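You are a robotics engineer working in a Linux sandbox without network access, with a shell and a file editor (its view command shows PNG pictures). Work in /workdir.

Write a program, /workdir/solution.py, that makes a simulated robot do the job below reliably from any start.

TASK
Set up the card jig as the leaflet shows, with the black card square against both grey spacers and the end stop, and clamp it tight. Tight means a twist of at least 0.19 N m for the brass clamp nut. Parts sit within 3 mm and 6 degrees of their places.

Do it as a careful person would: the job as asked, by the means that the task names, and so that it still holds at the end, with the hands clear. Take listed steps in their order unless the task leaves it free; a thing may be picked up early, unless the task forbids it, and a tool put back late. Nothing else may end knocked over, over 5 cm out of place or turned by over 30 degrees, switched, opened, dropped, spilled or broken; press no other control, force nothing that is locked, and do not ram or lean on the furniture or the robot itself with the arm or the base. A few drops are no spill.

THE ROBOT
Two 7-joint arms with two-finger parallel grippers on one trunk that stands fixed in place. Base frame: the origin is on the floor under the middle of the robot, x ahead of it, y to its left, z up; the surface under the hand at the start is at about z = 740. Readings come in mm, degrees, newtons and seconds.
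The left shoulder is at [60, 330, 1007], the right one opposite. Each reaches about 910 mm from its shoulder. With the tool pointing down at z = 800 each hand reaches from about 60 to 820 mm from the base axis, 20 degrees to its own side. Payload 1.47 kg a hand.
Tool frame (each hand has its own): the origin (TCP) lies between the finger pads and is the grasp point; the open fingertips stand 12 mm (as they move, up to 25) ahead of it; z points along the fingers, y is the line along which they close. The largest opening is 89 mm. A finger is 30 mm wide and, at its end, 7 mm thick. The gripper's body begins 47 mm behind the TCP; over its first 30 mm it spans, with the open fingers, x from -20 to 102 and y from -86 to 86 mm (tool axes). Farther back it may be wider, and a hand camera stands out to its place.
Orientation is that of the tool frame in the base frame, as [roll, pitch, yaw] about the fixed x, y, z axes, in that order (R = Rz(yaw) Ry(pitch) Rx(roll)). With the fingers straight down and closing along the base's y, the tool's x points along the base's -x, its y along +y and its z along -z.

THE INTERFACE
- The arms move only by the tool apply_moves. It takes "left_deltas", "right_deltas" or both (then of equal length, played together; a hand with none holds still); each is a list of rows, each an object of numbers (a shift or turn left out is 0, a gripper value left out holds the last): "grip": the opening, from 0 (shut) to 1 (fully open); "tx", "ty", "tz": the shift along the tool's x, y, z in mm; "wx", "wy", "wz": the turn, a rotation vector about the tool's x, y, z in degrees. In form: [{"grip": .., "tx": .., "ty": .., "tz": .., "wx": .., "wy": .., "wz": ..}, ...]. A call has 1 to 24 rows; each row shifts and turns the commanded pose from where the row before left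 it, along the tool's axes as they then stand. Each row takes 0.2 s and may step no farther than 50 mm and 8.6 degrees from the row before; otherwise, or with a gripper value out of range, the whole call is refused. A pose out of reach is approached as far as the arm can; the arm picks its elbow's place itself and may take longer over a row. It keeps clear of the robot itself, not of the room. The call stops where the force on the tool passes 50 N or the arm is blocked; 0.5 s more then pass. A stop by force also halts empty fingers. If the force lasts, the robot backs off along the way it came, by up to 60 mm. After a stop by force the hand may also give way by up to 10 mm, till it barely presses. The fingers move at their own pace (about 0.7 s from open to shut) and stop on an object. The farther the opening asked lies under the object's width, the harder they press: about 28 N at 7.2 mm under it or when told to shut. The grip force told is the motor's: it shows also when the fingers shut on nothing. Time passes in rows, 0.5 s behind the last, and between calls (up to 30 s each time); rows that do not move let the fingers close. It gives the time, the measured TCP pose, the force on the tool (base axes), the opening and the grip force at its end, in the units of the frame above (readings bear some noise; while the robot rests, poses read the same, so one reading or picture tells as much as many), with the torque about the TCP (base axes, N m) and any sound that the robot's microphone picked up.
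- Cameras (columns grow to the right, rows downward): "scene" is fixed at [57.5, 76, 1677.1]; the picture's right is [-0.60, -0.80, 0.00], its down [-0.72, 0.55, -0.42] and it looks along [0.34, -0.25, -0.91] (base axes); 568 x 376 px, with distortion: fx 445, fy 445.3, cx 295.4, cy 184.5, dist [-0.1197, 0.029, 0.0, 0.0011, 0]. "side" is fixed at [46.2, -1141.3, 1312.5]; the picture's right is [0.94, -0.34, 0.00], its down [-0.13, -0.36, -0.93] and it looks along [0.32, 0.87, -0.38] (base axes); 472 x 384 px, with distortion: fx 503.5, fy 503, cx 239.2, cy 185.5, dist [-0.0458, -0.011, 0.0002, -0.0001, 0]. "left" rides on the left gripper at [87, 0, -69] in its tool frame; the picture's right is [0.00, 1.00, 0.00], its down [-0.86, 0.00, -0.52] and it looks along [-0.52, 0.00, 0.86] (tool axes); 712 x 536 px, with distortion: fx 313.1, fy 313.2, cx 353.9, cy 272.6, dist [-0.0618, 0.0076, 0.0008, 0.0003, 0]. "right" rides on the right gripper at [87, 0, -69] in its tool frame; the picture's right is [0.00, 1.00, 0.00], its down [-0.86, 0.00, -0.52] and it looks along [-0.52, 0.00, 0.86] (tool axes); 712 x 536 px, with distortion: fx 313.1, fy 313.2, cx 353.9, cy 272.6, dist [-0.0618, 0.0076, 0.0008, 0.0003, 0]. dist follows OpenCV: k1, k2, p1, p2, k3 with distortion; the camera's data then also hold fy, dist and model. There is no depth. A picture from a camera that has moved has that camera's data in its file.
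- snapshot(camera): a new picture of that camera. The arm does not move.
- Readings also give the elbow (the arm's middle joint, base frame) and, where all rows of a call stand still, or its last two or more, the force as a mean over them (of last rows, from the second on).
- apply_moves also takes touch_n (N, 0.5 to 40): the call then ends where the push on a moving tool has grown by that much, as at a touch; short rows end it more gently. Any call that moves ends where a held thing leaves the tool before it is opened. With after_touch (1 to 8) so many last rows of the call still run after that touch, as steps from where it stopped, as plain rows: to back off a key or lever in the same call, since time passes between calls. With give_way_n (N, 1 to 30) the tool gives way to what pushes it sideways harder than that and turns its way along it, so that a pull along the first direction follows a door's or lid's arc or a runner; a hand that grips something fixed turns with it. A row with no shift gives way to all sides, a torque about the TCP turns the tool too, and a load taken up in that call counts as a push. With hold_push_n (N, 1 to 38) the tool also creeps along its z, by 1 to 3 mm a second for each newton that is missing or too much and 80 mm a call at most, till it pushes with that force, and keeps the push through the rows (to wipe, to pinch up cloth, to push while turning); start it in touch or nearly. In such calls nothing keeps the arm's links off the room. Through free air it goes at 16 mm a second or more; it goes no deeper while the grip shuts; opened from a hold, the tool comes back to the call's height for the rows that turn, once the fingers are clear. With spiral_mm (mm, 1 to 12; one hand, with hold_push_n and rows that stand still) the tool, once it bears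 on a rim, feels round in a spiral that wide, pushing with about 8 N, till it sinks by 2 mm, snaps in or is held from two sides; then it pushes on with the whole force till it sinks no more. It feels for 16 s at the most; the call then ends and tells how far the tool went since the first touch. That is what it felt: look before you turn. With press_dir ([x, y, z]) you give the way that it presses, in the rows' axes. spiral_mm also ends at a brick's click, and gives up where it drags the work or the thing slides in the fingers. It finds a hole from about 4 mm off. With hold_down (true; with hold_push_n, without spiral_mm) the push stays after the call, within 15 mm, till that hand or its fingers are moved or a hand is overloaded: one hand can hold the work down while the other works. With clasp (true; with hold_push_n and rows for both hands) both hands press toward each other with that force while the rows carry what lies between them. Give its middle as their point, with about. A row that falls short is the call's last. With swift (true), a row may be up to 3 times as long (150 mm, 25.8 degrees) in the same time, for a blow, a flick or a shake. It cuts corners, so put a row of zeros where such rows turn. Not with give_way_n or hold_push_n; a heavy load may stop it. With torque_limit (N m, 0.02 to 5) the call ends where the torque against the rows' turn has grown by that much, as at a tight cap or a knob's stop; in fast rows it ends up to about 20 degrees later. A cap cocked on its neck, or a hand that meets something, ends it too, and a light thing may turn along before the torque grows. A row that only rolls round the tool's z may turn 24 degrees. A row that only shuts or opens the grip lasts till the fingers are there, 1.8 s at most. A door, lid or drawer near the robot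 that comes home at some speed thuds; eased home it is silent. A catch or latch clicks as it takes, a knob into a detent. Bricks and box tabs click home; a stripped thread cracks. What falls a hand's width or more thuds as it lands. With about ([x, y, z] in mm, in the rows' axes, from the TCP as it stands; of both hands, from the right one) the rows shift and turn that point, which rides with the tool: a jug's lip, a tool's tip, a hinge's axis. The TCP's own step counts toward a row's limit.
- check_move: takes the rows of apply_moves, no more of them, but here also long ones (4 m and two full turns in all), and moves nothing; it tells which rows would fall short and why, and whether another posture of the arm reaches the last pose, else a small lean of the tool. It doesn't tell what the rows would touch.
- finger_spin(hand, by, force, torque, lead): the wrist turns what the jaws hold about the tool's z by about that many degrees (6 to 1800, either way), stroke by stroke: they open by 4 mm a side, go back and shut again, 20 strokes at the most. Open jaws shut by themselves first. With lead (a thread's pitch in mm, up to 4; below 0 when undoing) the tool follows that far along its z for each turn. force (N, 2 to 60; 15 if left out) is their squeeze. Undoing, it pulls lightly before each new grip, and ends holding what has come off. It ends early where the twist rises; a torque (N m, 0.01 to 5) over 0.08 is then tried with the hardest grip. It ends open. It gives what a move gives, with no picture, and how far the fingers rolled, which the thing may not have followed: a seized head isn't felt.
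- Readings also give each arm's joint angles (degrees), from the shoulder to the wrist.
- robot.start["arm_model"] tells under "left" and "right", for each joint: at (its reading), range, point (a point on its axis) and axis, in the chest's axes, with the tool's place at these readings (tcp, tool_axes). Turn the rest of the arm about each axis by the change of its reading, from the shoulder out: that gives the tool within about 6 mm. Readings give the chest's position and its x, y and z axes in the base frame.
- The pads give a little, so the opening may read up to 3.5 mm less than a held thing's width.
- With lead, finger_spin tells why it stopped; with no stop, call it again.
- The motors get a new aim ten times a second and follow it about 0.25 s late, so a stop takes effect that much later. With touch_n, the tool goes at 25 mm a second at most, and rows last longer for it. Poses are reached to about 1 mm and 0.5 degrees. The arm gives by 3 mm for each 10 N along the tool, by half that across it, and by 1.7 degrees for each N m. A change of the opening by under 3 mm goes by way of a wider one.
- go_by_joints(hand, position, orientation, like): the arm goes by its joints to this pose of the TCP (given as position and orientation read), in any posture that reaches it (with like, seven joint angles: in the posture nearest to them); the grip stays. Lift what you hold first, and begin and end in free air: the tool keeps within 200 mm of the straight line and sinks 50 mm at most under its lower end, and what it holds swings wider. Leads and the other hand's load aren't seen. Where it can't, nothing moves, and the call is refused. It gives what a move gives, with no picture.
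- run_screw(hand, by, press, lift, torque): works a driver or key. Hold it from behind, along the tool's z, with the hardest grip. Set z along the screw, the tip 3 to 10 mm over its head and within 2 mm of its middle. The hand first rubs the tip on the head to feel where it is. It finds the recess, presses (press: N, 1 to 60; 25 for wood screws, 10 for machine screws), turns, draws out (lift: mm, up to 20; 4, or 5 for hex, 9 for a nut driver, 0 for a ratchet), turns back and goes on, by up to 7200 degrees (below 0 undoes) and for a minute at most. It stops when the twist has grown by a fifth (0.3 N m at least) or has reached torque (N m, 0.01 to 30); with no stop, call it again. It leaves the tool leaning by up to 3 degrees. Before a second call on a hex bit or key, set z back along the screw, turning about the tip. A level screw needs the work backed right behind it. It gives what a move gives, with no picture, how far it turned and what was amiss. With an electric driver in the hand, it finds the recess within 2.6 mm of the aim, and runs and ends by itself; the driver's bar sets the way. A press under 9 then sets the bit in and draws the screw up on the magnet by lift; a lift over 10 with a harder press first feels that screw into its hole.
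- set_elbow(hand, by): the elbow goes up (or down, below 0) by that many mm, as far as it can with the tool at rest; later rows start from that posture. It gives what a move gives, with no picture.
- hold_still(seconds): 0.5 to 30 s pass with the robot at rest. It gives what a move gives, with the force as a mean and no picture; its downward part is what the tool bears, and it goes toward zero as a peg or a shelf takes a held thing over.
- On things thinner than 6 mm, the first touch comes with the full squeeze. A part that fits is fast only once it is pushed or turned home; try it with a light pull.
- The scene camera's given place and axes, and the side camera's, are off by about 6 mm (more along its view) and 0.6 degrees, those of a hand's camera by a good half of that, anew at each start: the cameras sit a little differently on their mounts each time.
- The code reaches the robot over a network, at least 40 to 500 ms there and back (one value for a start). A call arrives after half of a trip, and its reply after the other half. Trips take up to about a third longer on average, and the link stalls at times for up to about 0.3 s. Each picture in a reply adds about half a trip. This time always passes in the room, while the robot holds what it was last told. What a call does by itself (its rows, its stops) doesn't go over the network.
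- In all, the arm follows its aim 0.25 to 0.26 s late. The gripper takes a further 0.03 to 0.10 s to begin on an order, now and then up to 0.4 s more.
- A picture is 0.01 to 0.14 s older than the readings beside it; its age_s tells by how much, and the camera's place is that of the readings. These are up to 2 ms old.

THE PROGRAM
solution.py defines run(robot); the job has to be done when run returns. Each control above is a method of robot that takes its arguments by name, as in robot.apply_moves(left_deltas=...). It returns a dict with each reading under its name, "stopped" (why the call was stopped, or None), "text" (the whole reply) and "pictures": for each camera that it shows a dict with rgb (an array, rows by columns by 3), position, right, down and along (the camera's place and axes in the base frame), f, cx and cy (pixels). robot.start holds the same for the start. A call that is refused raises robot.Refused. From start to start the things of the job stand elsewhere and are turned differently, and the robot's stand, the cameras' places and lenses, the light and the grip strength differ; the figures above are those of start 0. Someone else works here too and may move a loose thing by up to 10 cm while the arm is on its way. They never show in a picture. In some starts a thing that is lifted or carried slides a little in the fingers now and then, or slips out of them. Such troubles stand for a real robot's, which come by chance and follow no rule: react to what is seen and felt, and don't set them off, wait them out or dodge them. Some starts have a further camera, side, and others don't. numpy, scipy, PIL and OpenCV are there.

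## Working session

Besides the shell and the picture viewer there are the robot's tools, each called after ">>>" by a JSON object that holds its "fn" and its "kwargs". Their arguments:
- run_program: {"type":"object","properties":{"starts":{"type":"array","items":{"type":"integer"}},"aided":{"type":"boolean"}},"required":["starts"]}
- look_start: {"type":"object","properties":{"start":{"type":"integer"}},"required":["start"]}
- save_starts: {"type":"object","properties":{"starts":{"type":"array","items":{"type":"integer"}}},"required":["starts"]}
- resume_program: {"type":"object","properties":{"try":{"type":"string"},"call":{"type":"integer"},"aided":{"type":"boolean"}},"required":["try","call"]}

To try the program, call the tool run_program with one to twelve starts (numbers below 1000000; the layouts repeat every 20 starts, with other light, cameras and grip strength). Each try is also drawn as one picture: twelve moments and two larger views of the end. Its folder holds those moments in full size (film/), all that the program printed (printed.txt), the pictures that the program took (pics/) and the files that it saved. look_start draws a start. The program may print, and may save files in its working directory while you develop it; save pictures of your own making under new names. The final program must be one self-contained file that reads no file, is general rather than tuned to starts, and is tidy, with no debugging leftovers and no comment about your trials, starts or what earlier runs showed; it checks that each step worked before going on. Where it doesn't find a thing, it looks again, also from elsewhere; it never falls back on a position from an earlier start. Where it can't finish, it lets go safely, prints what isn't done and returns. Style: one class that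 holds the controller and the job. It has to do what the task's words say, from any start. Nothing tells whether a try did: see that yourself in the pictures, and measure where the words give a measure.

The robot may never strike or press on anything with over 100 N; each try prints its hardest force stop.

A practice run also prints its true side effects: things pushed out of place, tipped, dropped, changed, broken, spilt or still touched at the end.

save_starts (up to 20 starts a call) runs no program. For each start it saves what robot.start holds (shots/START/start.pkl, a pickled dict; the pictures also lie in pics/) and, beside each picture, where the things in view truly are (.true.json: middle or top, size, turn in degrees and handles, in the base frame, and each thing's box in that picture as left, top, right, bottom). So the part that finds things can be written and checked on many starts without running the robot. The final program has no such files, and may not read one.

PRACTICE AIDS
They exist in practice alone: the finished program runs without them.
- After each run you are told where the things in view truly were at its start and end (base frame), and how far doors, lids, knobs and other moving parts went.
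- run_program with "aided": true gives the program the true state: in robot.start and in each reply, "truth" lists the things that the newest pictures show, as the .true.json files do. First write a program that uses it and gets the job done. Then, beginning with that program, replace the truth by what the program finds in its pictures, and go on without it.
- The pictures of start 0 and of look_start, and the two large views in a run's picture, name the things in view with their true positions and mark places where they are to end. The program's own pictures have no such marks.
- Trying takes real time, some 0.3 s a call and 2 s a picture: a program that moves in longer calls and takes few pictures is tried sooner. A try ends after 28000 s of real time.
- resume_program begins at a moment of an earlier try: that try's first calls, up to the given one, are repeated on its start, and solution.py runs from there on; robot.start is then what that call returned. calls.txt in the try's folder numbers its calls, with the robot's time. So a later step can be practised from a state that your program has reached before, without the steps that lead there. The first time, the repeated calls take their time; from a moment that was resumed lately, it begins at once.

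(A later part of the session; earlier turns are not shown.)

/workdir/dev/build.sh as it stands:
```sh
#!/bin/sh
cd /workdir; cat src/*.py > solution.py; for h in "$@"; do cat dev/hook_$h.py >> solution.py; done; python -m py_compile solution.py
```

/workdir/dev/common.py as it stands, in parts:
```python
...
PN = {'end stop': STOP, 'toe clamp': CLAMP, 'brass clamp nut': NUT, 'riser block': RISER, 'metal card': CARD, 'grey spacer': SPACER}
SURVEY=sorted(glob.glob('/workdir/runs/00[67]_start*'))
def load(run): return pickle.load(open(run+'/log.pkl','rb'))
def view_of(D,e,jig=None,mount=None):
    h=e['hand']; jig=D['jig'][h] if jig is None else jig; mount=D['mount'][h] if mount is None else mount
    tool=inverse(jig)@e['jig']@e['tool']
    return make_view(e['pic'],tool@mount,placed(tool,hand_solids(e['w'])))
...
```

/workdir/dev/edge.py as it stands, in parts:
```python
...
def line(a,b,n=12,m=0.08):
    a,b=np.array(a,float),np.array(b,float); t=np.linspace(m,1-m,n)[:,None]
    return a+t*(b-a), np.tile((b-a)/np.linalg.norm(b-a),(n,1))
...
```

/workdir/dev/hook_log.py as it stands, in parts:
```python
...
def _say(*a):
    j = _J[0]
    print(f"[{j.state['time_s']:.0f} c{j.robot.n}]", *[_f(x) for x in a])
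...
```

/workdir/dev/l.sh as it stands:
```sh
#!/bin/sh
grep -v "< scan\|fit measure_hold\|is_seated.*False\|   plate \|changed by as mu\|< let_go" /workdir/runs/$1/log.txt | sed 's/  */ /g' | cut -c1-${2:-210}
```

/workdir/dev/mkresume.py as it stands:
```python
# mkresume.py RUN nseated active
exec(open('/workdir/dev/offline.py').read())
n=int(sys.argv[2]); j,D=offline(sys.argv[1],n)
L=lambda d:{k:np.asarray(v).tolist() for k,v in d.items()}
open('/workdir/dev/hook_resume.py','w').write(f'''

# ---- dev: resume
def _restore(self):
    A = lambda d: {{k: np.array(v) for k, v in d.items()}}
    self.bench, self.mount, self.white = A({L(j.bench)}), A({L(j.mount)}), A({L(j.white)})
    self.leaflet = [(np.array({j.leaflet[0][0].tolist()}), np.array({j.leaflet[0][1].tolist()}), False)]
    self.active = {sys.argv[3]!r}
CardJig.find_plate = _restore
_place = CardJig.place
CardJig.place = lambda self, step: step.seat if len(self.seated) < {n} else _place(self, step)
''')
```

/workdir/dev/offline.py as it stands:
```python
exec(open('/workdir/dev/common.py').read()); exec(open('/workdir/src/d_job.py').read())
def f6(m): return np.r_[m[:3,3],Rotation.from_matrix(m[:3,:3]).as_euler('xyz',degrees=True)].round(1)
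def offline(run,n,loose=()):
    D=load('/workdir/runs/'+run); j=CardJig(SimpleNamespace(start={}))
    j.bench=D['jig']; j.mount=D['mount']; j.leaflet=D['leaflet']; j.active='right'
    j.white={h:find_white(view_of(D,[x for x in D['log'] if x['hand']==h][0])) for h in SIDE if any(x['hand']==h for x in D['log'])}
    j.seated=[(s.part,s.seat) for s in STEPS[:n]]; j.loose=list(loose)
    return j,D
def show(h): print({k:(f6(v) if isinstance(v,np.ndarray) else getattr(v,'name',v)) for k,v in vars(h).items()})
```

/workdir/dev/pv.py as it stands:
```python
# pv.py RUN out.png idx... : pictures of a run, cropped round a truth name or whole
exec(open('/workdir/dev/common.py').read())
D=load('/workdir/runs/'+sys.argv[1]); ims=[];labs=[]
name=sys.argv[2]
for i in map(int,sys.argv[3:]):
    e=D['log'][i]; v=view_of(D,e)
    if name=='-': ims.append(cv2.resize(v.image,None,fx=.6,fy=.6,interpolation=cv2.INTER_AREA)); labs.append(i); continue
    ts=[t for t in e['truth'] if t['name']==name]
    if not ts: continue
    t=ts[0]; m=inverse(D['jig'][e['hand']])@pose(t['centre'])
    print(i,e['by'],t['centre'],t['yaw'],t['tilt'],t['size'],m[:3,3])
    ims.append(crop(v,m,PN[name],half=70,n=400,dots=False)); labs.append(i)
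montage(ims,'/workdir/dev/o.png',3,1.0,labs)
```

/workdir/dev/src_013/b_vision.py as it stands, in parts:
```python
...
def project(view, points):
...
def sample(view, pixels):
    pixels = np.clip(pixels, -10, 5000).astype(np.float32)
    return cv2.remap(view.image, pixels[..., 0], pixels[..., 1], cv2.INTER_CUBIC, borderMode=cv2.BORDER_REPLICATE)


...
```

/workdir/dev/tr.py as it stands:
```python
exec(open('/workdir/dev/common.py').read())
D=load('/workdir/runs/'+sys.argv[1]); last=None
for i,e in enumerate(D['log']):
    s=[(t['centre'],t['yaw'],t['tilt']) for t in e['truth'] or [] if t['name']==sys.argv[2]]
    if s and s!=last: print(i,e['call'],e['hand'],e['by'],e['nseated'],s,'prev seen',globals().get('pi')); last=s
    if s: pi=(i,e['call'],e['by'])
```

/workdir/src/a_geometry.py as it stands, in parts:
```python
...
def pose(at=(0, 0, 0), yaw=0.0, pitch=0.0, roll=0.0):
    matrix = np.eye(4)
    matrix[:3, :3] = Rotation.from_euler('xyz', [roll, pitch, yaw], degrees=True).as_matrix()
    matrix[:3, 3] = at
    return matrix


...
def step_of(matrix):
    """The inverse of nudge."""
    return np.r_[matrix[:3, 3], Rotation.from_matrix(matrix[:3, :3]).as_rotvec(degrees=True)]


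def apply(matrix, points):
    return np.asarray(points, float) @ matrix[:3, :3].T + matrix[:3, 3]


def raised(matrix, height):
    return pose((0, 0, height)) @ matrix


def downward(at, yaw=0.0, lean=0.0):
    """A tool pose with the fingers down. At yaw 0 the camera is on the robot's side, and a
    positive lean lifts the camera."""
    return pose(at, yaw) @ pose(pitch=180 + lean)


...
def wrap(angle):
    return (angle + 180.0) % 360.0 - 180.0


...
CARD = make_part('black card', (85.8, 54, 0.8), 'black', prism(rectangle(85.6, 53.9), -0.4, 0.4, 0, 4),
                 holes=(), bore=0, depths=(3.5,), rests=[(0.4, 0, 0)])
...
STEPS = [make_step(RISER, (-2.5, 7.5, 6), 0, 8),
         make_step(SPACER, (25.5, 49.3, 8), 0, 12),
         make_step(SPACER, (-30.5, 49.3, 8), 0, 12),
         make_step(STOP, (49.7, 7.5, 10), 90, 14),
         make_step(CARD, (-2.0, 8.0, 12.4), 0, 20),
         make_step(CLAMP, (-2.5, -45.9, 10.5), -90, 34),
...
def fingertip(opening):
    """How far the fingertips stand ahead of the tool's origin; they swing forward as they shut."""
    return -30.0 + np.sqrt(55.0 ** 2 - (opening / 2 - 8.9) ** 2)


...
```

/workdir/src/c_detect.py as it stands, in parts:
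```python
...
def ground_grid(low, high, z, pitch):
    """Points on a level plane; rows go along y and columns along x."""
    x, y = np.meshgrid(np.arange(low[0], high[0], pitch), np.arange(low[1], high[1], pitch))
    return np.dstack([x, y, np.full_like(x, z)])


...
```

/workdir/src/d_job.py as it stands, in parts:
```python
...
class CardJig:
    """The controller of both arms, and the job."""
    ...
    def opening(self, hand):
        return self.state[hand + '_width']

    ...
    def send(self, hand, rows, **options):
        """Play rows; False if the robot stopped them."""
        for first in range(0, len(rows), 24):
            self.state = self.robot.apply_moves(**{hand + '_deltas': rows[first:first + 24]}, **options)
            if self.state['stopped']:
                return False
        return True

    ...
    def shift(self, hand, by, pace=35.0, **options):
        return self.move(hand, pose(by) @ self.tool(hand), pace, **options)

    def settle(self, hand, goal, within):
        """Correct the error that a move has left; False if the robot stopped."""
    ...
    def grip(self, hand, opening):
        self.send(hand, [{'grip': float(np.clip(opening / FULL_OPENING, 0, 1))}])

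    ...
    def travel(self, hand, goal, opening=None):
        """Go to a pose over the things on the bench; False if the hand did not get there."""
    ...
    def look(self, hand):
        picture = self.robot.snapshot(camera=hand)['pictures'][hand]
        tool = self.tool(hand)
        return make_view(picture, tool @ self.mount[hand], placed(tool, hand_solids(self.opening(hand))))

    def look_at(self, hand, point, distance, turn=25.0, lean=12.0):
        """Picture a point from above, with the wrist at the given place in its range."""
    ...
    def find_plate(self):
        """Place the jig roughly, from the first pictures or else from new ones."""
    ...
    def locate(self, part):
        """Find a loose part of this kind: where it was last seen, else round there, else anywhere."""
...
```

>>> {"fn": "resume_program", "kwargs": {"try": "013_start55", "call": 131, "aided": true}}

```text
start 55: the program ran to its end; ended at 844 s after 196 calls; force stops 0; side effects: none; picture: runs/014_start55/film.png
truly, at the start (base frame, mm): riser block middle [459.0, 47.0, 754.0], turned -88.0 degrees; end stop middle [518.0, -252.0, 758.0], turned 71.0 degrees; grey spacer middle [648.0, 227.0, 748.0], turned 9.0 degrees; grey spacer middle [653.0, 102.0, 748.0], turned 138.0 degrees; metal card middle [563.0, 45.0, 760.0], turned -90.0 degrees; toe clamp middle [645.0, -110.0, 745.0], turned -69.0 degrees; brass clamp nut middle [425.0, -146.0, 755.0], turned -1.0 degrees; jig plate middle [522.0, -101.0, 771.0], turned -90.0 degrees; card jig board middle [515.0, -105.0, 751.0], turned -90.0 degrees; flange disc middle [465.0, 150.0, 752.0], turned -80.0 degrees; guide bush middle [447.0, 235.0, 758.0], turned -90.0 degrees; hose fitting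 middle [555.0, 135.0, 765.0], turned -90.0 degrees; cup stem middle [555.0, 195.0, 770.0], turned -90.0 degrees; suction cup middle [447.0, 295.0, 759.0], turned -90.0 degrees; steel flange nut middle [447.0, 355.0, 755.0], turned -90.0 degrees; card jig leaflet middle [785.0, -105.0, 864.0], turned -90.0 degrees
truly, at the end (base frame, mm): riser block middle [520.0, -93.0, 766.0], turned -90.0 degrees; end stop middle [572.0, -93.0, 770.0], turned 90.0 degrees; grey spacer middle [493.0, -51.0, 768.0], turned -73.0 degrees; grey spacer middle [549.0, -52.0, 768.0], turned -147.0 degrees; metal card middle [474.0, 34.0, 748.0], turned -80.0 degrees; toe clamp middle [645.0, -110.0, 745.0], turned -69.0 degrees; brass clamp nut middle [425.0, -146.0, 755.0], turned -1.0 degrees; suction cup middle [447.0, 295.0, 759.0], turned -90.0 degrees; steel flange nut middle [447.0, 355.0, 755.0], turned -90.0 degrees; guide bush middle [447.0, 235.0, 758.0], turned -90.0 degrees; steel flange nut middle [447.0, 415.0, 755.0], turned -90.0 degrees; flange stand middle [537.0, 338.0, 787.0], turned -90.0 degrees; suction head board middle [515.0, 325.0, 755.0], turned -90.0 degrees; flange disc middle [465.0, 150.0, 752.0], turned -80.0 degrees; suction arm middle [512.0, 503.0, 761.0], turned 0.0 degrees; cup stem middle [555.0, 195.0, 770.0], turned -90.0 degrees
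Not finished: the black card could not be put in its place. Still to do: black card, toe clamp, brass nut, clamping.
SUMMARY seated 4 plate [0. 0. 0. 0. 0. 0.]
```

```bash
cd /workdir && dev/l.sh 014_start55 200 | cut -c1-200 | head -50; grep "call.*take" runs/014_start55/log.txt | sed 's/  */ /g' | cut -c1-200 | head; python dev/tr.py 014_start55 'metal card'; python dev/pv.py 014_start55 'metal card' 5 6 7 8 9 10
```

```text
The riser block is in its place.
The grey spacer is in its place.
The grey spacer is in its place.
The end stop is in its place.
[320 c10] < inspect black card [ 41.4 147.3 -2.3] -> ([ 40.5 145.6 0.2 -0. 0. -0.1], (view, view))
[320 c10] < plan black card [ 40.5 145.6 0.2 -0. 0. -0.1] -> {part=black card hand=right held=[ -0. 0. 18.8 180. 0. 180. ] across=54.00 room=7 cost=7.66 target=[-3.5 1. 17.4 0. 0. 0. ]}
[338 c12] fit take black card [ 40.9 145.4 0.3 -0. 0. -0.1] 0.98 moved [ 0.3 -0.1 -0. -0. 0. 0. ] pic 3
[348 c20] < take -> True held [ -0.3 0. 18. -180. -0.1 180. ] w 54.10
[352 c24] < measure_hold -> True [ -0.1 -0.1 17.6 179.9 0.3 -179.9] pic 4
[376 c33] < inspect black card [-49.5 134.6 -11.6] -> ([-50.2 134.5 -11.9 -0. 0. 10.2], (view, view))
[376 c33] < plan black card [-50.2 134.5 -11.9 -0. 0. 10.2] -> {part=black card hand=right held=[ -0. 0. 18.8 180. 0. 180. ] across=54.00 room=7 cost=15.11 target=[-3.5 1. 17.4 0. 0. 0. ]}
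[391 c35] fit take black card [-49.8 134.5 -11.8 -0. 0. 10.2] 0.98 moved [ 0.2 -0. -0. -0. 0. 0. ] pic 7
[404 c41] < take -> False held [ -0.3 -0.8 19.4 180. -0.1 -179.6] w 67.50
[424 c47] < inspect black card [-50.2 134.5 -11.9] -> ([-50. 135. -12. -0. 0. 10.2], (view, view))
[424 c47] < plan black card [-50. 135. -12. -0. 0. 10.2] -> {part=black card hand=left held=[ -0. 0. 18.8 180. 0. 180. ] across=54.00 room=7 cost=16.44 target=[-3.5 1. 17.4 0. 0. 0. ]}
 call 50 go_by_joints left [60.5, -57.3, -35.2, 133.8, -29.1, 96.9, -104.1] -> [3.4, 3.3, 40.3, 115.1, -2.3, 62.5, -138.0]
[444 c53] fit take black card [-49.9 134.5 -11.8 -0.8 -0.1 10.1] 0.98 moved [ 0. -0.3 -0. 0. -0. 0.1] pic 10
[452 c58] < take -> False held [ 0.3 -0. 20. 180. 0.2 179.8] w 68.10
[468 c64] < inspect black card [-50. 135. -12.] -> ([-49.7 134.3 -11.8 -0. 0. 10.1], (view, view))
[468 c64] < plan black card [-49.7 134.3 -11.8 -0. 0. 10.1] -> {part=black card hand=left held=[ -0. 0. 18.8 180. 0. -0. ] across=54.00 room=7 cost=18.74 target=[ -3.5 1. 17.4 0. 0. 180. ]}
[484 c67] fit take black card [-49.7 134.6 -11.7 0. 0. 10.3] 0.98 moved [ 0. 0.1 -0. 0. 0. 0. ] pic 13
[492 c72] < take -> False held [ 0.3 0.4 18.6 -179.8 -0. -0. ] w 68.10
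[510 c79] < inspect black card [-49.7 134.3 -11.8] -> ([-49.6 133.9 -11.8 -0. -0. 10.3], (view, view))
[510 c79] < plan black card [-49.6 133.9 -11.8 -0. -0. 10.3] -> {part=black card hand=right held=[ -0. 0. 18.8 180. 0. -0. ] across=54.00 room=7 cost=19.88 target=[ -3.5 1. 17.4 0. 0. 180. ]}
[528 c83] fit take black card [-50. 134.3 -11.7 0. -0. 10.3] 0.98 moved [-0.2 0.3 -0.1 0. -0. -0.1] pic 16
[538 c88] < take -> False held [ 1. -0.1 19.6 -179.8 -0.2 -0. ] w 68.20
[553 c95] < inspect black card [-49.6 133.9 -11.8] -> ([-49.6 134.5 -11.9 -0. 0. 10.4], (view, view))
[553 c95] < plan black card [-49.6 134.5 -11.9 -0. 0. 10.4] -> {part=black card hand=right held=[ -0. 0. 18.8 180. 0. 180. ] across=54.00 room=7 cost=23.07 target=[-3.5 1. 17.4 0. 0. 0. ]}
[566 c97] fit take black card [-49.2 134.3 -12. -0. 0. 10.3] 0.98 moved [ 0.2 -0.1 -0.1 0. 0. 0. ] pic 19
[575 c102] < take -> False held [ 0.1 0.8 19.4 180. -0.1 179.9] w 68.30
[590 c108] < inspect black card [-49.6 134.5 -11.9] -> ([-49.4 135.1 -11.9 -0. 0. 10.2], (view, view))
[590 c108] < plan black card [-49.4 135.1 -11.9 -0. 0. 10.2] -> {part=black card hand=left held=[ -0. 0. 18.8 180. 0. 180. ] across=54.00 room=7 cost=24.33 target=[-3.5 1. 17.4 0. 0. 0. ]}
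[610 c112] fit take black card [-49.2 134.7 -11.7 -0. -0.1 10.1] 0.98 moved [ 0.1 -0.1 0. 0. -0.1 -0. ] pic 22
[618 c117] < take -> False held [ 0. -0.3 18.5 179.8 -0. 180. ] w 67.60
[632 c123] < inspect black card [-49.4 135.1 -11.9] -> ([-49.4 134.9 -11.8 -0. 0. 10.1], (view, view))
[632 c123] < plan black card [-49.4 134.9 -11.8 -0. 0. 10.1] -> {part=black card hand=left held=[ -0. 0. 18.8 180. 0. -0. ] across=54.00 room=7 cost=26.81 target=[ -3.5 1. 17.4 0. 0. 180. ]}
[649 c126] fit take black card [-49.8 134.9 -11.7 0. -0. 10.2] 0.98 moved [-0.2 0.1 -0.1 0. -0. 0. ] pic 25
[659 c133] < take -> False held [ -0.3 -0.7 18.8 179.7 -0.1 -0. ] w 68.00
[677 c140] < inspect black card [-49.4 134.9 -11.8] -> ([-49.2 134.7 -11.8 -0. -0. 10.2], (view, view))
[677 c140] < plan black card [-49.2 134.7 -11.8 -0. -0. 10.2] -> {part=black card hand=right held=[ -0. 0. 18.8 180. 0. -0. ] across=54.00 room=7 cost=27.83 target=[ -3.5 1. 17.4 0. 0. 180. ]}
[695 c144] fit take black card [-49.1 134.6 -11.9 0. -0. 10.2] 0.98 moved [-0. -0.1 -0. 0. -0. 0. ] pic 28
[704 c149] < take -> False held [ -0.1 0.1 19.4 -180. 0. -0.3] w 68.20
[722 c156] < inspect black card [-49.2 134.7 -11.8] -> ([-49.3 135.4 -11.9 -0. 0. 10.1], (view, view))
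[722 c156] < plan black card [-49.3 135.4 -11.9 -0. 0. 10.1] -> {part=black card hand=right held=[ -0. 0. 18.8 180. 0. 180. ] across=54.00 room=7 cost=31.30 target=[-3.5 1. 17.4 0. 0. 0. ]}
[738 c158] fit take black card [-48.4 135.6 -11.9 -0. -0. 10. ] 0.98 moved [ 0.9 0. -0. -0. -0. -0. ] pic 31
[750 c164] < take -> False held [ -0.2 -0.2 19.6 180. 0.1 -180. ] w 68.20
[767 c170] < inspect black card [-49.3 135.4 -11.9] -> ([-49.4 135.7 -11.8 -0. 0. 10.1], (view, view))
[767 c170] < plan black card [-49.4 135.7 -11.8 -0. 0. 10.1] -> {part=black card hand=left held=[ -0. 0. 18.8 180. 0. 180. ] across=54.00 room=7 cost=31.99 target=[-3.5 1. 17.4 0. 0. 0. ]}
[783 c174] fit take black card [-49.2 135.3 -11.6 -0. -0. 10. ] 0.98 moved [ 0. -0.1 -0. -0. -0. 0. ] pic 34
[793 c180] < take -> False held [ 0.7 0.4 18.8 -179.9 0. 179.7] w 67.60
 call 161 apply_moves ['move', 'take', 'g'] {'stopped': 'stopped in row 7 (right hand): the force on the tool changed by as muc'} F [0.3, -0.5, 0.7] w 68.1
0 4 right ['look_at', 'locate', 'place', '<lambda>'] 4 [([563.0, 45.0, 760.0], -90.0, 0)] prev seen None
1 7 right ['look_at', 'inspect', 'g', 'locate'] 4 [([563.0, 45.0, 760.0], -90.0, 0), ([768.0, 190.0, 740.0], -90.0, 0), ([769.0, 191.0, 742.0], -90.0, 0), ([769.0, 191.0, 741.0], -91.0, 0)] prev seen (0, 4, ['look_at', 'locate', 'place', '<lambda>'])
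3 12 right ['take', 'g', 'place', '<lambda>'] 4 [([563.0, 45.0, 760.0], -90.0, 0), ([769.0, 191.0, 741.0], -91.0, 0), ([769.0, 191.0, 742.0], -90.0, 0)] prev seen (2, 10, ['look_at', 'inspect', 'g', 'locate'])
4 24 right ['carry', 'set_down', '_lay2', 'place'] 4 [([472.0, 34.0, 763.0], -80.0, 1)] prev seen (3, 12, ['take', 'g', 'place', '<lambda>'])
5 30 right ['look_at', 'inspect', 'g', 'locate'] 4 [([472.0, 34.0, 748.0], -80.0, 0), ([769.0, 191.0, 741.0], -91.0, 0), ([769.0, 191.0, 742.0], -90.0, 0)] prev seen (4, 24, ['carry', 'set_down', '_lay2', 'place'])
6 33 right ['look_at', 'inspect', 'g', 'locate'] 4 [([472.0, 34.0, 748.0], -80.0, 0)] prev seen (5, 30, ['look_at', 'inspect', 'g', 'locate'])
8 44 right ['look_at', 'inspect', 'g', 'locate'] 4 [([473.0, 34.0, 748.0], -80.0, 0), ([769.0, 191.0, 741.0], -91.0, 0), ([769.0, 191.0, 742.0], -90.0, 0)] prev seen (7, 35, ['take', 'g', 'place', '<lambda>'])
9 47 right ['look_at', 'inspect', 'g', 'locate'] 4 [([473.0, 34.0, 748.0], -80.0, 0)] prev seen (8, 44, ['look_at', 'inspect', 'g', 'locate'])
17 92 right ['look_at', 'inspect', 'g', 'locate'] 4 [([473.0, 34.0, 748.0], -80.0, 0), ([769.0, 191.0, 741.0], -91.0, 0), ([769.0, 191.0, 742.0], -90.0, 0)] prev seen (16, 83, ['take', 'g', 'place', '<lambda>'])
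18 95 right ['look_at', 'inspect', 'g', 'locate'] 4 [([473.0, 34.0, 748.0], -80.0, 0)] prev seen (17, 92, ['look_at', 'inspect', 'g', 'locate'])
20 105 right ['look_at', 'inspect', 'g', 'locate'] 4 [([473.0, 34.0, 748.0], -80.0, 0), ([769.0, 191.0, 741.0], -91.0, 0), ([769.0, 191.0, 742.0], -90.0, 0)] prev seen (19, 97, ['take', 'g', 'place', '<lambda>'])
21 108 right ['look_at', 'inspect', 'g', 'locate'] 4 [([473.0, 34.0, 748.0], -80.0, 0)] prev seen (20, 105, ['look_at', 'inspect', 'g', 'locate'])
29 153 right ['look_at', 'inspect', 'g', 'locate'] 4 [([473.0, 35.0, 748.0], -80.0, 0), ([769.0, 191.0, 741.0], -91.0, 0), ([769.0, 191.0, 742.0], -90.0, 0)] prev seen (28, 144, ['take', 'g', 'place', '<lambda>'])
30 156 right ['look_at', 'inspect', 'g', 'locate'] 4 [([473.0, 35.0, 748.0], -80.0, 0)] prev seen (29, 153, ['look_at', 'inspect', 'g', 'locate'])
32 167 right ['look_at', 'inspect', 'g', 'locate'] 4 [([473.0, 35.0, 748.0], -80.0, 0), ([769.0, 191.0, 741.0], -91.0, 0), ([769.0, 191.0, 742.0], -90.0, 0)] prev seen (31, 158, ['take', 'g', 'place', '<lambda>'])
33 170 right ['look_at', 'inspect', 'g', 'locate'] 4 [([473.0, 35.0, 748.0], -80.0, 0)] prev seen (32, 167, ['look_at', 'inspect', 'g', 'locate'])
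35 183 left ['look_at', 'inspect', 'g', 'locate'] 4 [([474.0, 34.0, 748.0], -80.0, 0)] prev seen (34, 174, ['take', 'g', 'place', '<lambda>'])
5 ['look_at', 'inspect', 'g', 'locate'] [472.0, 34.0, 748.0] -80.0 0 [54.0, 86.0, 1.0] [-50.55 134.64 -11.76]
6 ['look_at', 'inspect', 'g', 'locate'] [472.0, 34.0, 748.0] -80.0 0 [54.0, 86.0, 1.0] [-50.55 134.64 -11.76]
7 ['take', 'g', 'place', '<lambda>'] [472.0, 34.0, 748.0] -80.0 0 [54.0, 86.0, 1.0] [-50.55 134.64 -11.76]
8 ['look_at', 'inspect', 'g', 'locate'] [473.0, 34.0, 748.0] -80.0 0 [54.0, 86.0, 1.0] [-49.55 134.64 -11.76]
9 ['look_at', 'inspect', 'g', 'locate'] [473.0, 34.0, 748.0] -80.0 0 [54.0, 86.0, 1.0] [-49.55 134.64 -11.76]
10 ['take', 'g', 'place', '<lambda>'] [473.0, 34.0, 748.0] -80.0 0 [54.0, 86.0, 1.0] [-49.63 134.42 -12.38]
```

View /workdir/dev/o.png

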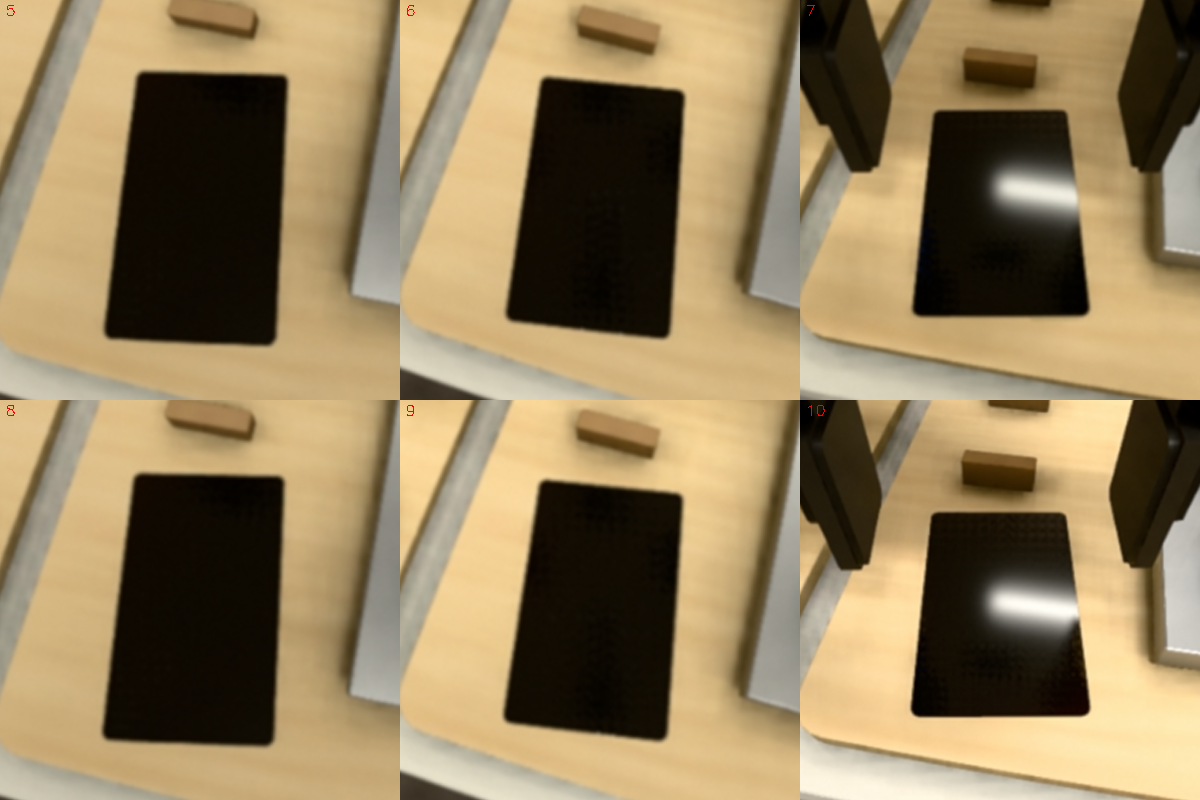

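```bash
cd /workdir && head -3 runs/014_start55/calls.txt; wc -l runs/014_start55/calls.txt; sed -n '160,168p' runs/014_start55/calls.txt; cat > dev/hook_pinch.py <<'E'


# ---- dev: pinch experiments
def _exp(self):
    self.find_plate(); self.seated = [(s.part, s.seat) for s in STEPS[:4]]
    self.loose = [(CARD, pose((-50, 134.5, -11.6), 10))]
    hand = 'right'
    for lean, push, how in ((0, 3, 'hold'), (0, 10, 'hold'), (0, 25, 'hold'), (12, 8, 'hold'), (0, 15, 'slow'), (25, 15, 'hold')):
        m, views = self.locate(CARD)
        yaw = wrap(2 * step_of(m)[5]) / 2
        tool = downward(m[:3, 3], yaw, lean) @ pose((0, 0, -fingertip(60)))
        self.travel(hand, raised(tool, 14), 60); self.settle(hand, raised(tool, 14), 0.5)
        self.shift(hand, (0, 0, -20), 1.5, touch_n=2)
        _say('touch', self.tool(hand), 'tip z', apply(self.tool(hand), (0, 0, fingertip(60))), self.state[hand + '_contact_force'])
        down = (-self.tool(hand)[2, :3]).tolist()
        self.send(hand, [{'tz': 0.0}] * 5, hold_push_n=push, hold_down=True)
        _say('pushed', self.tool(hand), self.state[hand + '_contact_force'], self.opening(hand))
        if how == 'hold': self.send(hand, [{'grip': 40 / 89}] + [{'tz': 0.0}] * 4, hold_push_n=push)
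        else: self.send(hand, [{'grip': w / 89} for w in np.linspace(57, 44, 12)], hold_push_n=push)
        _say('RESULT', lean, push, how, 'w', self.opening(hand), self.state[hand + '_contact_force'], self.state[hand + '_grasp_force'], self.tool(hand))
        self.look(hand)
        if self.opening(hand) > 50:
            self.shift(hand, (0, 0, 8), 2); _say('lifted w', self.opening(hand)); self.look(hand); self.shift(hand, (0, 0, -5), 2)
        else: self.shift(hand, (0, 0, 5), 2)
        self.grip(hand, 64); self.shift(hand, (0, 0, 30), 8)
CardJig.run = _exp
E
sh dev/build.sh log resume pinch
```

```text
1 4.9 s apply_moves
2 7.6 s go_by_joints
3 8.7 s apply_moves
327 runs/014_start55/calls.txt
160 359.5 s hold_still
161 359.6 s snapshot
162 374.5 s apply_moves
163 375.6 s hold_still
164 375.7 s snapshot
165 391.1 s apply_moves
166 391.2 s snapshot
167 392.7 s apply_moves
168 393.5 s apply_moves
```

>>> {"fn": "resume_program", "kwargs": {"try": "014_start55", "call": 164, "aided": true}}

```text
start 55: the program ran to its end; ended at 630 s after 91 calls; force stops 0; side effects: none; picture: runs/015_start55/film.png
truly, at the start (base frame, mm): riser block middle [459.0, 47.0, 754.0], turned -88.0 degrees; end stop middle [518.0, -252.0, 758.0], turned 71.0 degrees; grey spacer middle [648.0, 227.0, 748.0], turned 9.0 degrees; grey spacer middle [653.0, 102.0, 748.0], turned 138.0 degrees; metal card middle [563.0, 45.0, 760.0], turned -90.0 degrees; toe clamp middle [645.0, -110.0, 745.0], turned -69.0 degrees; brass clamp nut middle [425.0, -146.0, 755.0], turned -1.0 degrees; jig plate middle [522.0, -101.0, 771.0], turned -90.0 degrees; card jig board middle [515.0, -105.0, 751.0], turned -90.0 degrees; flange disc middle [465.0, 150.0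, 752.0], turned -80.0 degrees; guide bush middle [447.0, 235.0, 758.0], turned -90.0 degrees; hose fitting middle [555.0, 135.0, 765.0], turned -90.0 degrees; cup stem middle [555.0, 195.0, 770.0], turned -90.0 degrees; suction cup middle [447.0, 295.0, 759.0], turned -90.0 degrees; steel flange nut middle [447.0, 355.0, 755.0], turned -90.0 degrees; card jig leaflet middle [785.0, -105.0, 864.0], turned -90.0 degrees
truly, at the end (base frame, mm): riser block middle [520.0, -93.0, 766.0], turned -90.0 degrees; end stop middle [572.0, -93.0, 770.0], turned 90.0 degrees; grey spacer middle [493.0, -51.0, 768.0], turned -73.0 degrees; grey spacer middle [549.0, -52.0, 768.0], turned -147.0 degrees; metal card middle [473.0, 33.0, 748.0], turned -80.0 degrees; toe clamp middle [645.0, -110.0, 745.0], turned -69.0 degrees; brass clamp nut middle [425.0, -146.0, 755.0], turned -1.0 degrees; flange disc middle [465.0, 150.0, 752.0], turned -80.0 degrees; hose fitting middle [555.0, 135.0, 765.0], turned -90.0 degrees; jig plate middle [522.0, -101.0, 771.0], turned -90.0 degrees; card jig board middle [515.0, -105.0, 751.0], turned -90.0 degrees; cup stem middle [555.0, 195.0, 770.0], turned -90.0 degrees; guide bush middle [447.0, 235.0, 758.0], turned -90.0 degrees; suction cup middle [447.0, 295.0, 759.0], turned -90.0 degrees; suction head board middle [515.0, 325.0, 755.0], turned -90.0 degrees; steel flange nut middle [447.0, 355.0, 755.0], turned -90.0 degrees
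SUMMARY seated 4 plate [0. 0. 0. 0. 0. 0.]
```

```bash
cd /workdir && grep "touch\|pushed\|RESULT\|lifted\|call" runs/015_start55/log.txt | sed 's/  */ /g' | cut -c1-220
```

```text
 call 9 apply_moves ['move', 'shift', '_exp'] {'stopped': 'stopped in row 12 (right hand): the force on the tool changed by as mu'} F [0.6, -0.4, 0.4] w 59.5
[414 c9] touch [ -49.5 133.8 9.4 -179.9 0.2 -169.8] tip z [-49.4 133.8 -11.4] (0.60, -0.40, 0.40)
[416 c10] pushed [ -49.4 134. 9.3 -179.9 0.1 -169.8] (-0.30, -0.80, 3.90) 60.10
[418 c11] RESULT 0 3 hold w 38.10 (-0.30, 0.40, 3.50) 0.20 [ -49.3 135. 13.1 -180. 0.3 -169.7]
 call 25 apply_moves ['move', 'shift', '_exp'] {'stopped': 'stopped in row 11 (right hand): the force on the tool changed by as mu'} F [0.2, 0.8, 0.1] w 60.0
[454 c25] touch [ -49.2 133. 9.2 179.9 0.1 -169.8] tip z [-49.1 133.1 -11.6] (0.20, 0.80, 0.10)
[455 c26] pushed [ -49.3 133.5 8.8 -179.9 0.1 -169.8] (-3.00, -3.30, 9.40) 61.20
 call 27 apply_moves ['_exp', 'run', '<module>'] {'stopped': 'stopped in row 1 (right hand): the held thing left the tool; the comma'} F [-1.1, -0.8, 3.7] w 39.7
[456 c27] RESULT 0 10 hold w 39.70 (-1.10, -0.80, 3.70) 0.50 [ -47.8 135.6 12.9 -180. 0.2 -169.7]
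 call 40 apply_moves ['move', 'shift', '_exp'] {'stopped': 'stopped in row 12 (right hand): the force on the tool changed by as mu'} F [-0.3, -1.1, 1.3] w 59.8
[491 c40] touch [ -49. 134. 9.2 179.9 0. -169.5] tip z [-49. 134.1 -11.6] (-0.30, -1.10, 1.30)
[493 c41] pushed [ -49.5 135.7 8.1 -179.4 0. -169.4] (-9.30, -6.90, 25.40) 63.20
 call 42 apply_moves ['_exp', 'run', '<module>'] {'stopped': 'stopped in row 1 (right hand): the held thing left the tool; the comma'} F [-1.2, -1.0, 5.9] w 39.9
[494 c42] RESULT 0 25 hold w 39.90 (-1.20, -1.00, 5.90) 0.80 [ -48.5 138.3 12.8 -179.5 0. -169.1]
 call 55 apply_moves ['move', 'shift', '_exp'] {'stopped': 'stopped in row 9 (right hand): the force on the tool changed by as muc'} F [1.2, 0.7, -0.1] w 59.5
[536 c55] touch [ -45.5 134.6 11.9 179.8 -11.9 -169.5] tip z [-49.7 133.9 -8.4] (1.20, 0.70, -0.10)
[537 c56] pushed [ -45.7 134.9 11.5 -180. -11.5 -169.6] (-1.20, -1.60, 9.00) 60.60
[539 c57] RESULT 12 8 hold w 39.70 (1.30, -1.00, 7.00) 2.00 [ -44.3 135.7 15.4 179.7 -11.3 -169.9]
 call 59 apply_moves ['move', 'shift', '_exp'] {'stopped': 'stopped in row 3 (right hand): the held thing left the tool; the comma'} F [0.3, 0.3, -0.2] w 40.1
 call 70 apply_moves ['move', 'shift', '_exp'] {'stopped': 'stopped in row 13 (right hand): the force on the tool changed by as mu'} F [-0.7, 1.5, 0.5] w 59.7
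[577 c70] touch [ -49.7 134.4 9.2 180. 0. -169.8] tip z [-49.7 134.4 -11.6] (-0.70, 1.50, 0.50)
[579 c71] pushed [ -49.9 135.3 8.7 -179.7 0.1 -169.8] (-4.70, -4.40, 15.60) 62.00
[583 c72] RESULT 0 15 slow w 45.10 (-2.60, -1.90, 14.90) 4.50 [ -47.9 136.6 12. -180. 0.1 -169.6]
 call 74 apply_moves ['move', 'shift', '_exp'] {'stopped': 'stopped in row 3 (right hand): the held thing left the tool; the comma'} F [-0.7, -1.9, 5.8] w 44.5
 call 85 apply_moves ['move', 'shift', '_exp'] {'stopped': 'stopped in row 7 (right hand): the force on the tool changed by as muc'} F [-0.7, -0.3, 0.8] w 60.1
[622 c85] touch [ -40.4 135.5 13.7 179.9 -25.1 -170. ] tip z [-49. 133.9 -5.1] (-0.70, -0.30, 0.80)
[624 c86] pushed [ -40.9 135.6 13. -179.8 -24.6 -170. ] (2.20, -1.10, 16.30) 61.60
[626 c87] RESULT 25 15 hold w 41.40 (2.00, -0.30, 16.00) 5.20 [ -40.5 137.7 16.3 179.9 -24.5 -170.1]
```

```bash
cd /workdir && python - <<'E'
s=open('dev/hook_pinch.py').read()
s=s.replace("((0, 3, 'hold'), (0, 10, 'hold'), (0, 25, 'hold'), (12, 8, 'hold'), (0, 15, 'slow'), (25, 15, 'hold'))","((0, 2, 53), (0, 2, 52), (0, 4, 51), (0, 4, 49.5), (12, 3, 52), (0, 8, 52))")
s=s.replace("""        if how == 'hold': self.send(hand, [{'grip': 40 / 89}] + [{'tz': 0.0}] * 4, hold_push_n=push)
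        else: self.send(hand, [{'grip': w / 89} for w in np.linspace(57, 44, 12)], hold_push_n=push)
""","""        self.send(hand, [{'grip': how / 89}] + [{'tz': 0.0}] * 5, hold_push_n=push)
""").replace("self.opening(hand) > 50","True").replace("_say('lifted w', self.opening(hand)); self.look(hand);","self.look(hand); _say('lifted w', self.opening(hand), self.state[hand + '_grasp_force'], [(t['centre'], t['tilt']) for t in self.robot.truth if t['name'] == 'metal card'][0]);")
open('dev/hook_pinch.py','w').write(s)
E
sh dev/build.sh log resume pinch
```

```text
(no output)
```

>>> {"fn": "resume_program", "kwargs": {"try": "014_start55", "call": 164, "aided": true}}

```text
start 55: the program ran to its end; ended at 658 s after 117 calls; force stops 0; side effects: none; picture: runs/016_start55/film.png
truly, at the start (base frame, mm): riser block middle [459.0, 47.0, 754.0], turned -88.0 degrees; end stop middle [518.0, -252.0, 758.0], turned 71.0 degrees; grey spacer middle [648.0, 227.0, 748.0], turned 9.0 degrees; grey spacer middle [653.0, 102.0, 748.0], turned 138.0 degrees; metal card middle [563.0, 45.0, 760.0], turned -90.0 degrees; toe clamp middle [645.0, -110.0, 745.0], turned -69.0 degrees; brass clamp nut middle [425.0, -146.0, 755.0], turned -1.0 degrees; jig plate middle [522.0, -101.0, 771.0], turned -90.0 degrees; card jig board middle [515.0, -105.0, 751.0], turned -90.0 degrees; flange disc middle [465.0, 150.0, 752.0], turned -80.0 degrees; guide bush middle [447.0, 235.0, 758.0], turned -90.0 degrees; hose fitting middle [555.0, 135.0, 765.0], turned -90.0 degrees; cup stem middle [555.0, 195.0, 770.0], turned -90.0 degrees; suction cup middle [447.0, 295.0, 759.0], turned -90.0 degrees; steel flange nut middle [447.0, 355.0, 755.0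], turned -90.0 degrees; card jig leaflet middle [785.0, -105.0, 864.0], turned -90.0 degrees
truly, at the end (base frame, mm): riser block middle [520.0, -93.0, 766.0], turned -90.0 degrees; end stop middle [572.0, -93.0, 770.0], turned 90.0 degrees; grey spacer middle [493.0, -51.0, 768.0], turned -73.0 degrees; grey spacer middle [549.0, -52.0, 768.0], turned -147.0 degrees; metal card middle [473.0, 33.0, 748.0], turned -80.0 degrees; toe clamp middle [645.0, -110.0, 745.0], turned -69.0 degrees; brass clamp nut middle [425.0, -146.0, 755.0], turned -1.0 degrees; flange disc middle [465.0, 150.0, 752.0], turned -80.0 degrees; hose fitting middle [555.0, 135.0, 765.0], turned -90.0 degrees; jig plate middle [522.0, -101.0, 771.0], turned -90.0 degrees; card jig board middle [515.0, -105.0, 751.0], turned -90.0 degrees; cup stem middle [555.0, 195.0, 770.0], turned -90.0 degrees; guide bush middle [447.0, 235.0, 758.0], turned -90.0 degrees; suction cup middle [447.0, 295.0, 759.0], turned -90.0 degrees; suction head board middle [515.0, 325.0, 755.0], turned -90.0 degrees; steel flange nut middle [447.0, 355.0, 755.0], turned -90.0 degrees
SUMMARY seated 4 plate [0. 0. 0. 0. 0. 0.]
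```

```bash
cd /workdir && grep "pushed\|RESULT\|lifted\|left the" runs/016_start55/log.txt | sed 's/  */ /g' | cut -c1-220
```

```text
[415 c12] pushed [ -49.2 133.8 9.2 -179.8 0. -169.5] (-0.30, -1.10, 2.40) 59.90
[417 c13] RESULT 0 2 53 w 52.70 (-0.30, -1.00, 3.40) 0.90 [ -49.3 134.4 10.4 -179.9 0. -169.8]
[418 c16] lifted w 52.70 0.10 ((473.00, 33.00, 748.00), 0)
[460 c34] pushed [ -49.4 134. 9.2 180. -0.4 -169.4] (0.00, -0.80, 3.40) 59.80
[462 c35] RESULT 0 2 52 w 51.70 (0.10, 1.10, 3.60) 0.20 [ -49.6 134.1 11.2 -179.9 -0.2 -169.4]
[464 c38] lifted w 51.70 0.00 ((473.00, 33.00, 748.00), 0)
[506 c51] pushed [ -49.1 134.5 9.1 -180. 0. -169.7] (-1.70, -1.50, 4.90) 60.00
[508 c52] RESULT 0 4 51 w 51.50 (0.60, -0.30, 4.90) 1.20 [ -48.7 135. 11.1 -179.9 0.2 -169.7]
[510 c55] lifted w 51.30 0.10 ((473.00, 33.00, 748.00), 0)
[553 c68] pushed [ -50.7 134.6 9.2 179.9 0. -169.6] (-1.80, -0.10, 3.90) 60.60
[555 c69] RESULT 0 4 49.50 w 49.40 (1.40, -0.60, 2.70) 0.40 [ -49.2 134.5 11.5 179.9 0.1 -169.7]
[557 c72] lifted w 49.40 0.00 ((473.00, 33.00, 748.00), 0)
[599 c88] pushed [ -46. 134.6 11.9 -180. -11.9 -169.7] (-1.90, -1.10, 3.80) 60.60
[601 c89] RESULT 12 3 52 w 52.80 (-0.40, 1.70, 3.40) 2.10 [ -45.6 135. 13.1 -180. -12. -169.7]
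[603 c92] lifted w 52.80 1.90 ((473.00, 33.00, 755.00), 0)
[650 c110] pushed [ -50.1 133.2 9. -179.9 0.1 -169.5] (-0.90, -1.70, 8.50) 60.50
[652 c111] RESULT 0 8 52 w 52.70 (-0.20, -2.00, 8.40) 3.60 [ -49.4 133.3 10.5 180. 0. -169.4]
 call 113 apply_moves ['move', 'shift', '_exp'] {'stopped': 'stopped in row 5 (right hand): the held thing left the tool; the comma'} F [0.0, -0.3, 1.3] w 51.5
[654 c114] lifted w 51.50 0.10 ((473.00, 32.00, 748.00), 0)
```

```bash
cd /workdir && cat > dev/hook_pinch.py <<'E'


# ---- dev: pinch experiments
def _exp(self):
    self.find_plate(); self.seated = [(s.part, s.seat) for s in STEPS[:4]]
    self.loose = [(CARD, pose((-50, 134.5, -11.6), 10))]
    hand = 'right'
    def card(): 
        self.look(hand); t = [t for t in self.robot.truth if t['name'] == 'metal card'][0]
        return pose(apply(inverse(self.bench[hand]), t['centre']), t['yaw'] + 90), t['tilt']
    self.look_at(hand, np.array([-50, 134, -12.]), 185)
    for lean, push, how in ((12, 3, 52), (12, 3, 50.5), (20, 3, 52), (20, 3, 50.5), (-15, 3, 51), (8, 3, 51), (16, 5, 51), (16, 2, 51), (25, 3, 51), (16, 3, 49), (16, 3, 47), (16, 8, 51)):
        m, _ = card()
        yaw = wrap(2 * step_of(m)[5]) / 2
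        corner = np.array([-15 * np.sign(lean), 0, fingertip(60)])
        tool = downward((*m[:2, 3], -12), yaw, lean) @ pose(-corner)
        self.travel(hand, raised(tool, 12), 60); self.settle(hand, raised(tool, 12), 0.5)
        self.shift(hand, (0, 0, -20), 1.5, touch_n=2)
        tip = apply(self.tool(hand), corner)
        self.send(hand, [{'tz': 0.0}] * 3 + [{'grip': how / 89}] + [{'tz': 0.0}] * 5, hold_push_n=push)
        _say('RESULT', lean, push, how, 'tip', tip, 'w', self.opening(hand), self.state[hand + '_grasp_force'])
        self.shift(hand, (0, 0, 10), 2); _say('lifted w', self.opening(hand), self.state[hand + '_grasp_force'], card())
        self.shift(hand, (-30, 0, 0), 20); self.shift(hand, (30, 0, 0), 20); _say('lifted shaken w', self.opening(hand), self.state[hand + '_grasp_force'], card())
        self.shift(hand, (0, 0, -7), 2)
        self.grip(hand, 64); self.shift(hand, (0, 0, 30), 8)
CardJig.run = _exp
E
sh dev/build.sh log resume pinch
```

```text
(no output)
```

>>> {"fn": "resume_program", "kwargs": {"try": "014_start55", "call": 164, "aided": true}}

```text
start 55: the program ran to its end; ended at 584 s after 175 calls; force stops 0; side effects: none; picture: runs/017_start55/film.png
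truly, at the start (base frame, mm): riser block middle [459.0, 47.0, 754.0], turned -88.0 degrees; end stop middle [518.0, -252.0, 758.0], turned 71.0 degrees; grey spacer middle [648.0, 227.0, 748.0], turned 9.0 degrees; grey spacer middle [653.0, 102.0, 748.0], turned 138.0 degrees; metal card middle [563.0, 45.0, 760.0], turned -90.0 degrees; toe clamp middle [645.0, -110.0, 745.0], turned -69.0 degrees; brass clamp nut middle [425.0, -146.0, 755.0], turned -1.0 degrees; jig plate middle [522.0, -101.0, 771.0], turned -90.0 degrees; card jig board middle [515.0, -105.0, 751.0], turned -90.0 degrees; flange disc middle [465.0, 150.0, 752.0], turned -80.0 degrees; guide bush middle [447.0, 235.0, 758.0], turned -90.0 degrees; hose fitting middle [555.0, 135.0, 765.0], turned -90.0 degrees; cup stem middle [555.0, 195.0, 770.0], turned -90.0 degrees; suction cup middle [447.0, 295.0, 759.0], turned -90.0 degrees; steel flange nut middle [447.0, 355.0, 755.0], turned -90.0 degrees; card jig leaflet middle [785.0, -105.0, 864.0], turned -90.0 degrees
truly, at the end (base frame, mm): riser block middle [520.0, -93.0, 766.0], turned -90.0 degrees; end stop middle [572.0, -93.0, 770.0], turned 90.0 degrees; grey spacer middle [493.0, -51.0, 768.0], turned -73.0 degrees; grey spacer middle [549.0, -52.0, 768.0], turned -147.0 degrees; metal card middle [466.0, 31.0, 748.0], turned -79.0 degrees; toe clamp middle [645.0, -110.0, 745.0], turned -69.0 degrees; brass clamp nut middle [425.0, -146.0, 755.0], turned -1.0 degrees; flange disc middle [465.0, 150.0, 752.0], turned -80.0 degrees; hose fitting middle [555.0, 135.0, 765.0], turned -90.0 degrees; jig plate middle [522.0, -101.0, 771.0], turned -90.0 degrees; card jig board middle [515.0, -105.0, 751.0], turned -90.0 degrees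; cup stem middle [555.0, 195.0, 770.0], turned -90.0 degrees; guide bush middle [447.0, 235.0, 758.0], turned -90.0 degrees; suction cup middle [447.0, 295.0, 759.0], turned -90.0 degrees; suction head board middle [515.0, 325.0, 755.0], turned -90.0 degrees; steel flange nut middle [447.0, 355.0, 755.0], turned -90.0 degrees
SUMMARY seated 4 plate [0. 0. 0. 0. 0. 0.]
```

```bash
cd /workdir && grep "pushed\|RESULT\|lifted\|left the" runs/017_start55/log.txt | sed 's/  */ /g' | cut -c1-150
```

```text
[391 c13] RESULT 12 3 52 tip [-50.3 133.9 -11.5] w 52.80 2.50
[393 c15] lifted w 52.80 2.40 ([-49.6 133.6 -2.8 0. 0. 10. ], 0)
[395 c18] lifted shaken w 52.80 2.00 ([-49.6 133.6 -2.8 0. 0. 10. ], 0)
[407 c26] RESULT 12 3 50.50 tip [-49.5 133.7 -11.4] w 51.90 4.40
[409 c28] lifted w 51.90 4.80 ([-49.6 133.6 -3.8 0. 0. 10. ], 0)
[412 c31] lifted shaken w 51.90 4.80 ([-49.6 133.6 -2.8 0. 0. 10. ], 0)
[424 c40] RESULT 20 3 52 tip [-49.3 133.5 -11.3] w 52.80 1.50
[426 c42] lifted w 52.80 0.80 ([-49.6 133.6 -2.8 0. 0. 10. ], 0)
[428 c45] lifted shaken w 52.80 1.30 ([-49.6 133.6 -2.8 0. 0. 10. ], 0)
[441 c54] RESULT 20 3 50.50 tip [-49.1 133.4 -11.5] w 52.40 4.20
[442 c56] lifted w 52.40 2.80 ([-49.6 133.6 -2.8 0. 0. 10. ], 0)
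[444 c59] lifted shaken w 52.40 3.20 ([-50.6 133.6 -2.8 0. 0. 10. ], 0)
[461 c72] RESULT -15 3 51 tip [-49.1 134. -11.3] w 52.70 3.50
[463 c74] lifted w 52.70 2.50 ([-50.6 133.6 -2.8 0. 0. 10. ], 0)
[465 c77] lifted shaken w 52.70 2.60 ([-50.6 132.6 -2.8 0. 0. 10. ], 0)
[478 c86] RESULT 8 3 51 tip [-49.9 133.5 -11.7] w 52.40 1.90
[480 c88] lifted w 52.40 3.10 ([-51.6 133.6 -2.8 0. 0. 11. ], 0)
[482 c91] lifted shaken w 52.40 2.20 ([-50.6 132.6 -2.8 0. 0. 11. ], 0)
[494 c99] RESULT 16 5 51 tip [-50.7 132.6 -11.5] w 52.40 5.40
[495 c101] lifted w 52.40 3.90 ([-51.6 131.6 -3.8 0. 0. 11. ], 0)
[498 c104] lifted shaken w 52.40 4.70 ([-52.6 132.6 -3.8 0. 0. 11. ], 0)
[510 c112] RESULT 16 2 51 tip [-52.8 131.9 -11.4] w 53.10 3.00
[511 c114] lifted w 53.10 2.70 ([-53.6 131.6 -1.8 0. 0. 11. ], 0)
[514 c117] lifted shaken w 53.10 3.30 ([-52.6 131.6 -1.8 0. 0. 11. ], 0)
[526 c126] RESULT 25 3 51 tip [-52.6 131.6 -11.6] w 52.10 3.60
[528 c128] lifted w 52.10 3.50 ([-53.6 131.6 -2.8 0. 0. 11. ], 0)
[530 c131] lifted shaken w 52.10 3.40 ([-53.6 131.6 -3.8 0. 0. 11. ], 0)
[542 c139] RESULT 16 3 49 tip [-53.2 131.7 -11.5] w 50.60 3.30
 call 140 apply_moves ['move', 'shift', '_exp'] {'stopped': 'stopped in row 5 (right hand): the held thing left the tool; the comma'} F [-1.0, 0.2, 0.
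[544 c141] lifted w 48.80 0.10 ([-55.6 133.6 -11.8 0. 0. 11. ], 0)
[546 c144] lifted shaken w 48.80 0.00 ([-55.6 133.6 -11.8 0. 0. 11. ], 0)
[559 c153] RESULT 16 3 47 tip [-54.8 133.5 -11.6] w 47.60 2.70
 call 154 apply_moves ['move', 'shift', '_exp'] {'stopped': 'stopped in row 4 (right hand): the held thing left the tool; the comma'} F [-0.2, 0.3, -0
[560 c155] lifted w 46.30 0.10 ([-54.6 131.6 -11.8 0. 0. 11. ], 0)
[562 c158] lifted shaken w 46.30 0.00 ([-54.6 131.6 -11.8 0. 0. 11. ], 0)
[576 c167] RESULT 16 8 51 tip [-54.5 131.7 -11.4] w 52.60 6.10
[578 c169] lifted w 52.60 4.30 ([-56.6 130.6 -6.8 0. 0. 11. ], 0)
[580 c172] lifted shaken w 52.60 4.20 ([-56.6 131.6 -6.8 0. 0. 11. ], 0)
```

```bash
cd /workdir; cat > dev/t33.py <<'E'
exec(open('/workdir/dev/common.py').read())
ims=[]
for run,idx in (('013_start55',(-1,)),('014_start55',(5,6,9))):
  D=load('/workdir/runs/'+run)
  for i in idx:
    v=view_of(D,D['log'][i]); g=ground_grid((-20,100),(100,190),0,0.2)
    im=np.clip(sample(v,project(v,g)),0,255).astype(np.uint8).copy()
    for x in range(-20,100,10): cv2.line(im,(int((x+20)*5),0),(int((x+20)*5),450),(0,0,255),1); cv2.putText(im,str(x),(int((x+20)*5)+2,12),0,.4,(0,0,255))
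    for y in range(100,190,10): cv2.line(im,(0,int((y-100)*5)),(600,int((y-100)*5)),(0,0,255),1); cv2.putText(im,str(y),(2,int((y-100)*5)+12),0,.4,(0,0,255))
    ims.append(im[...,::-1])
cv2.imwrite('/workdir/dev/o.png',np.vstack([np.hstack(ims[:2]),np.hstack(ims[2:])]))
E
python dev/t33.py
```

```text
(no output)
```

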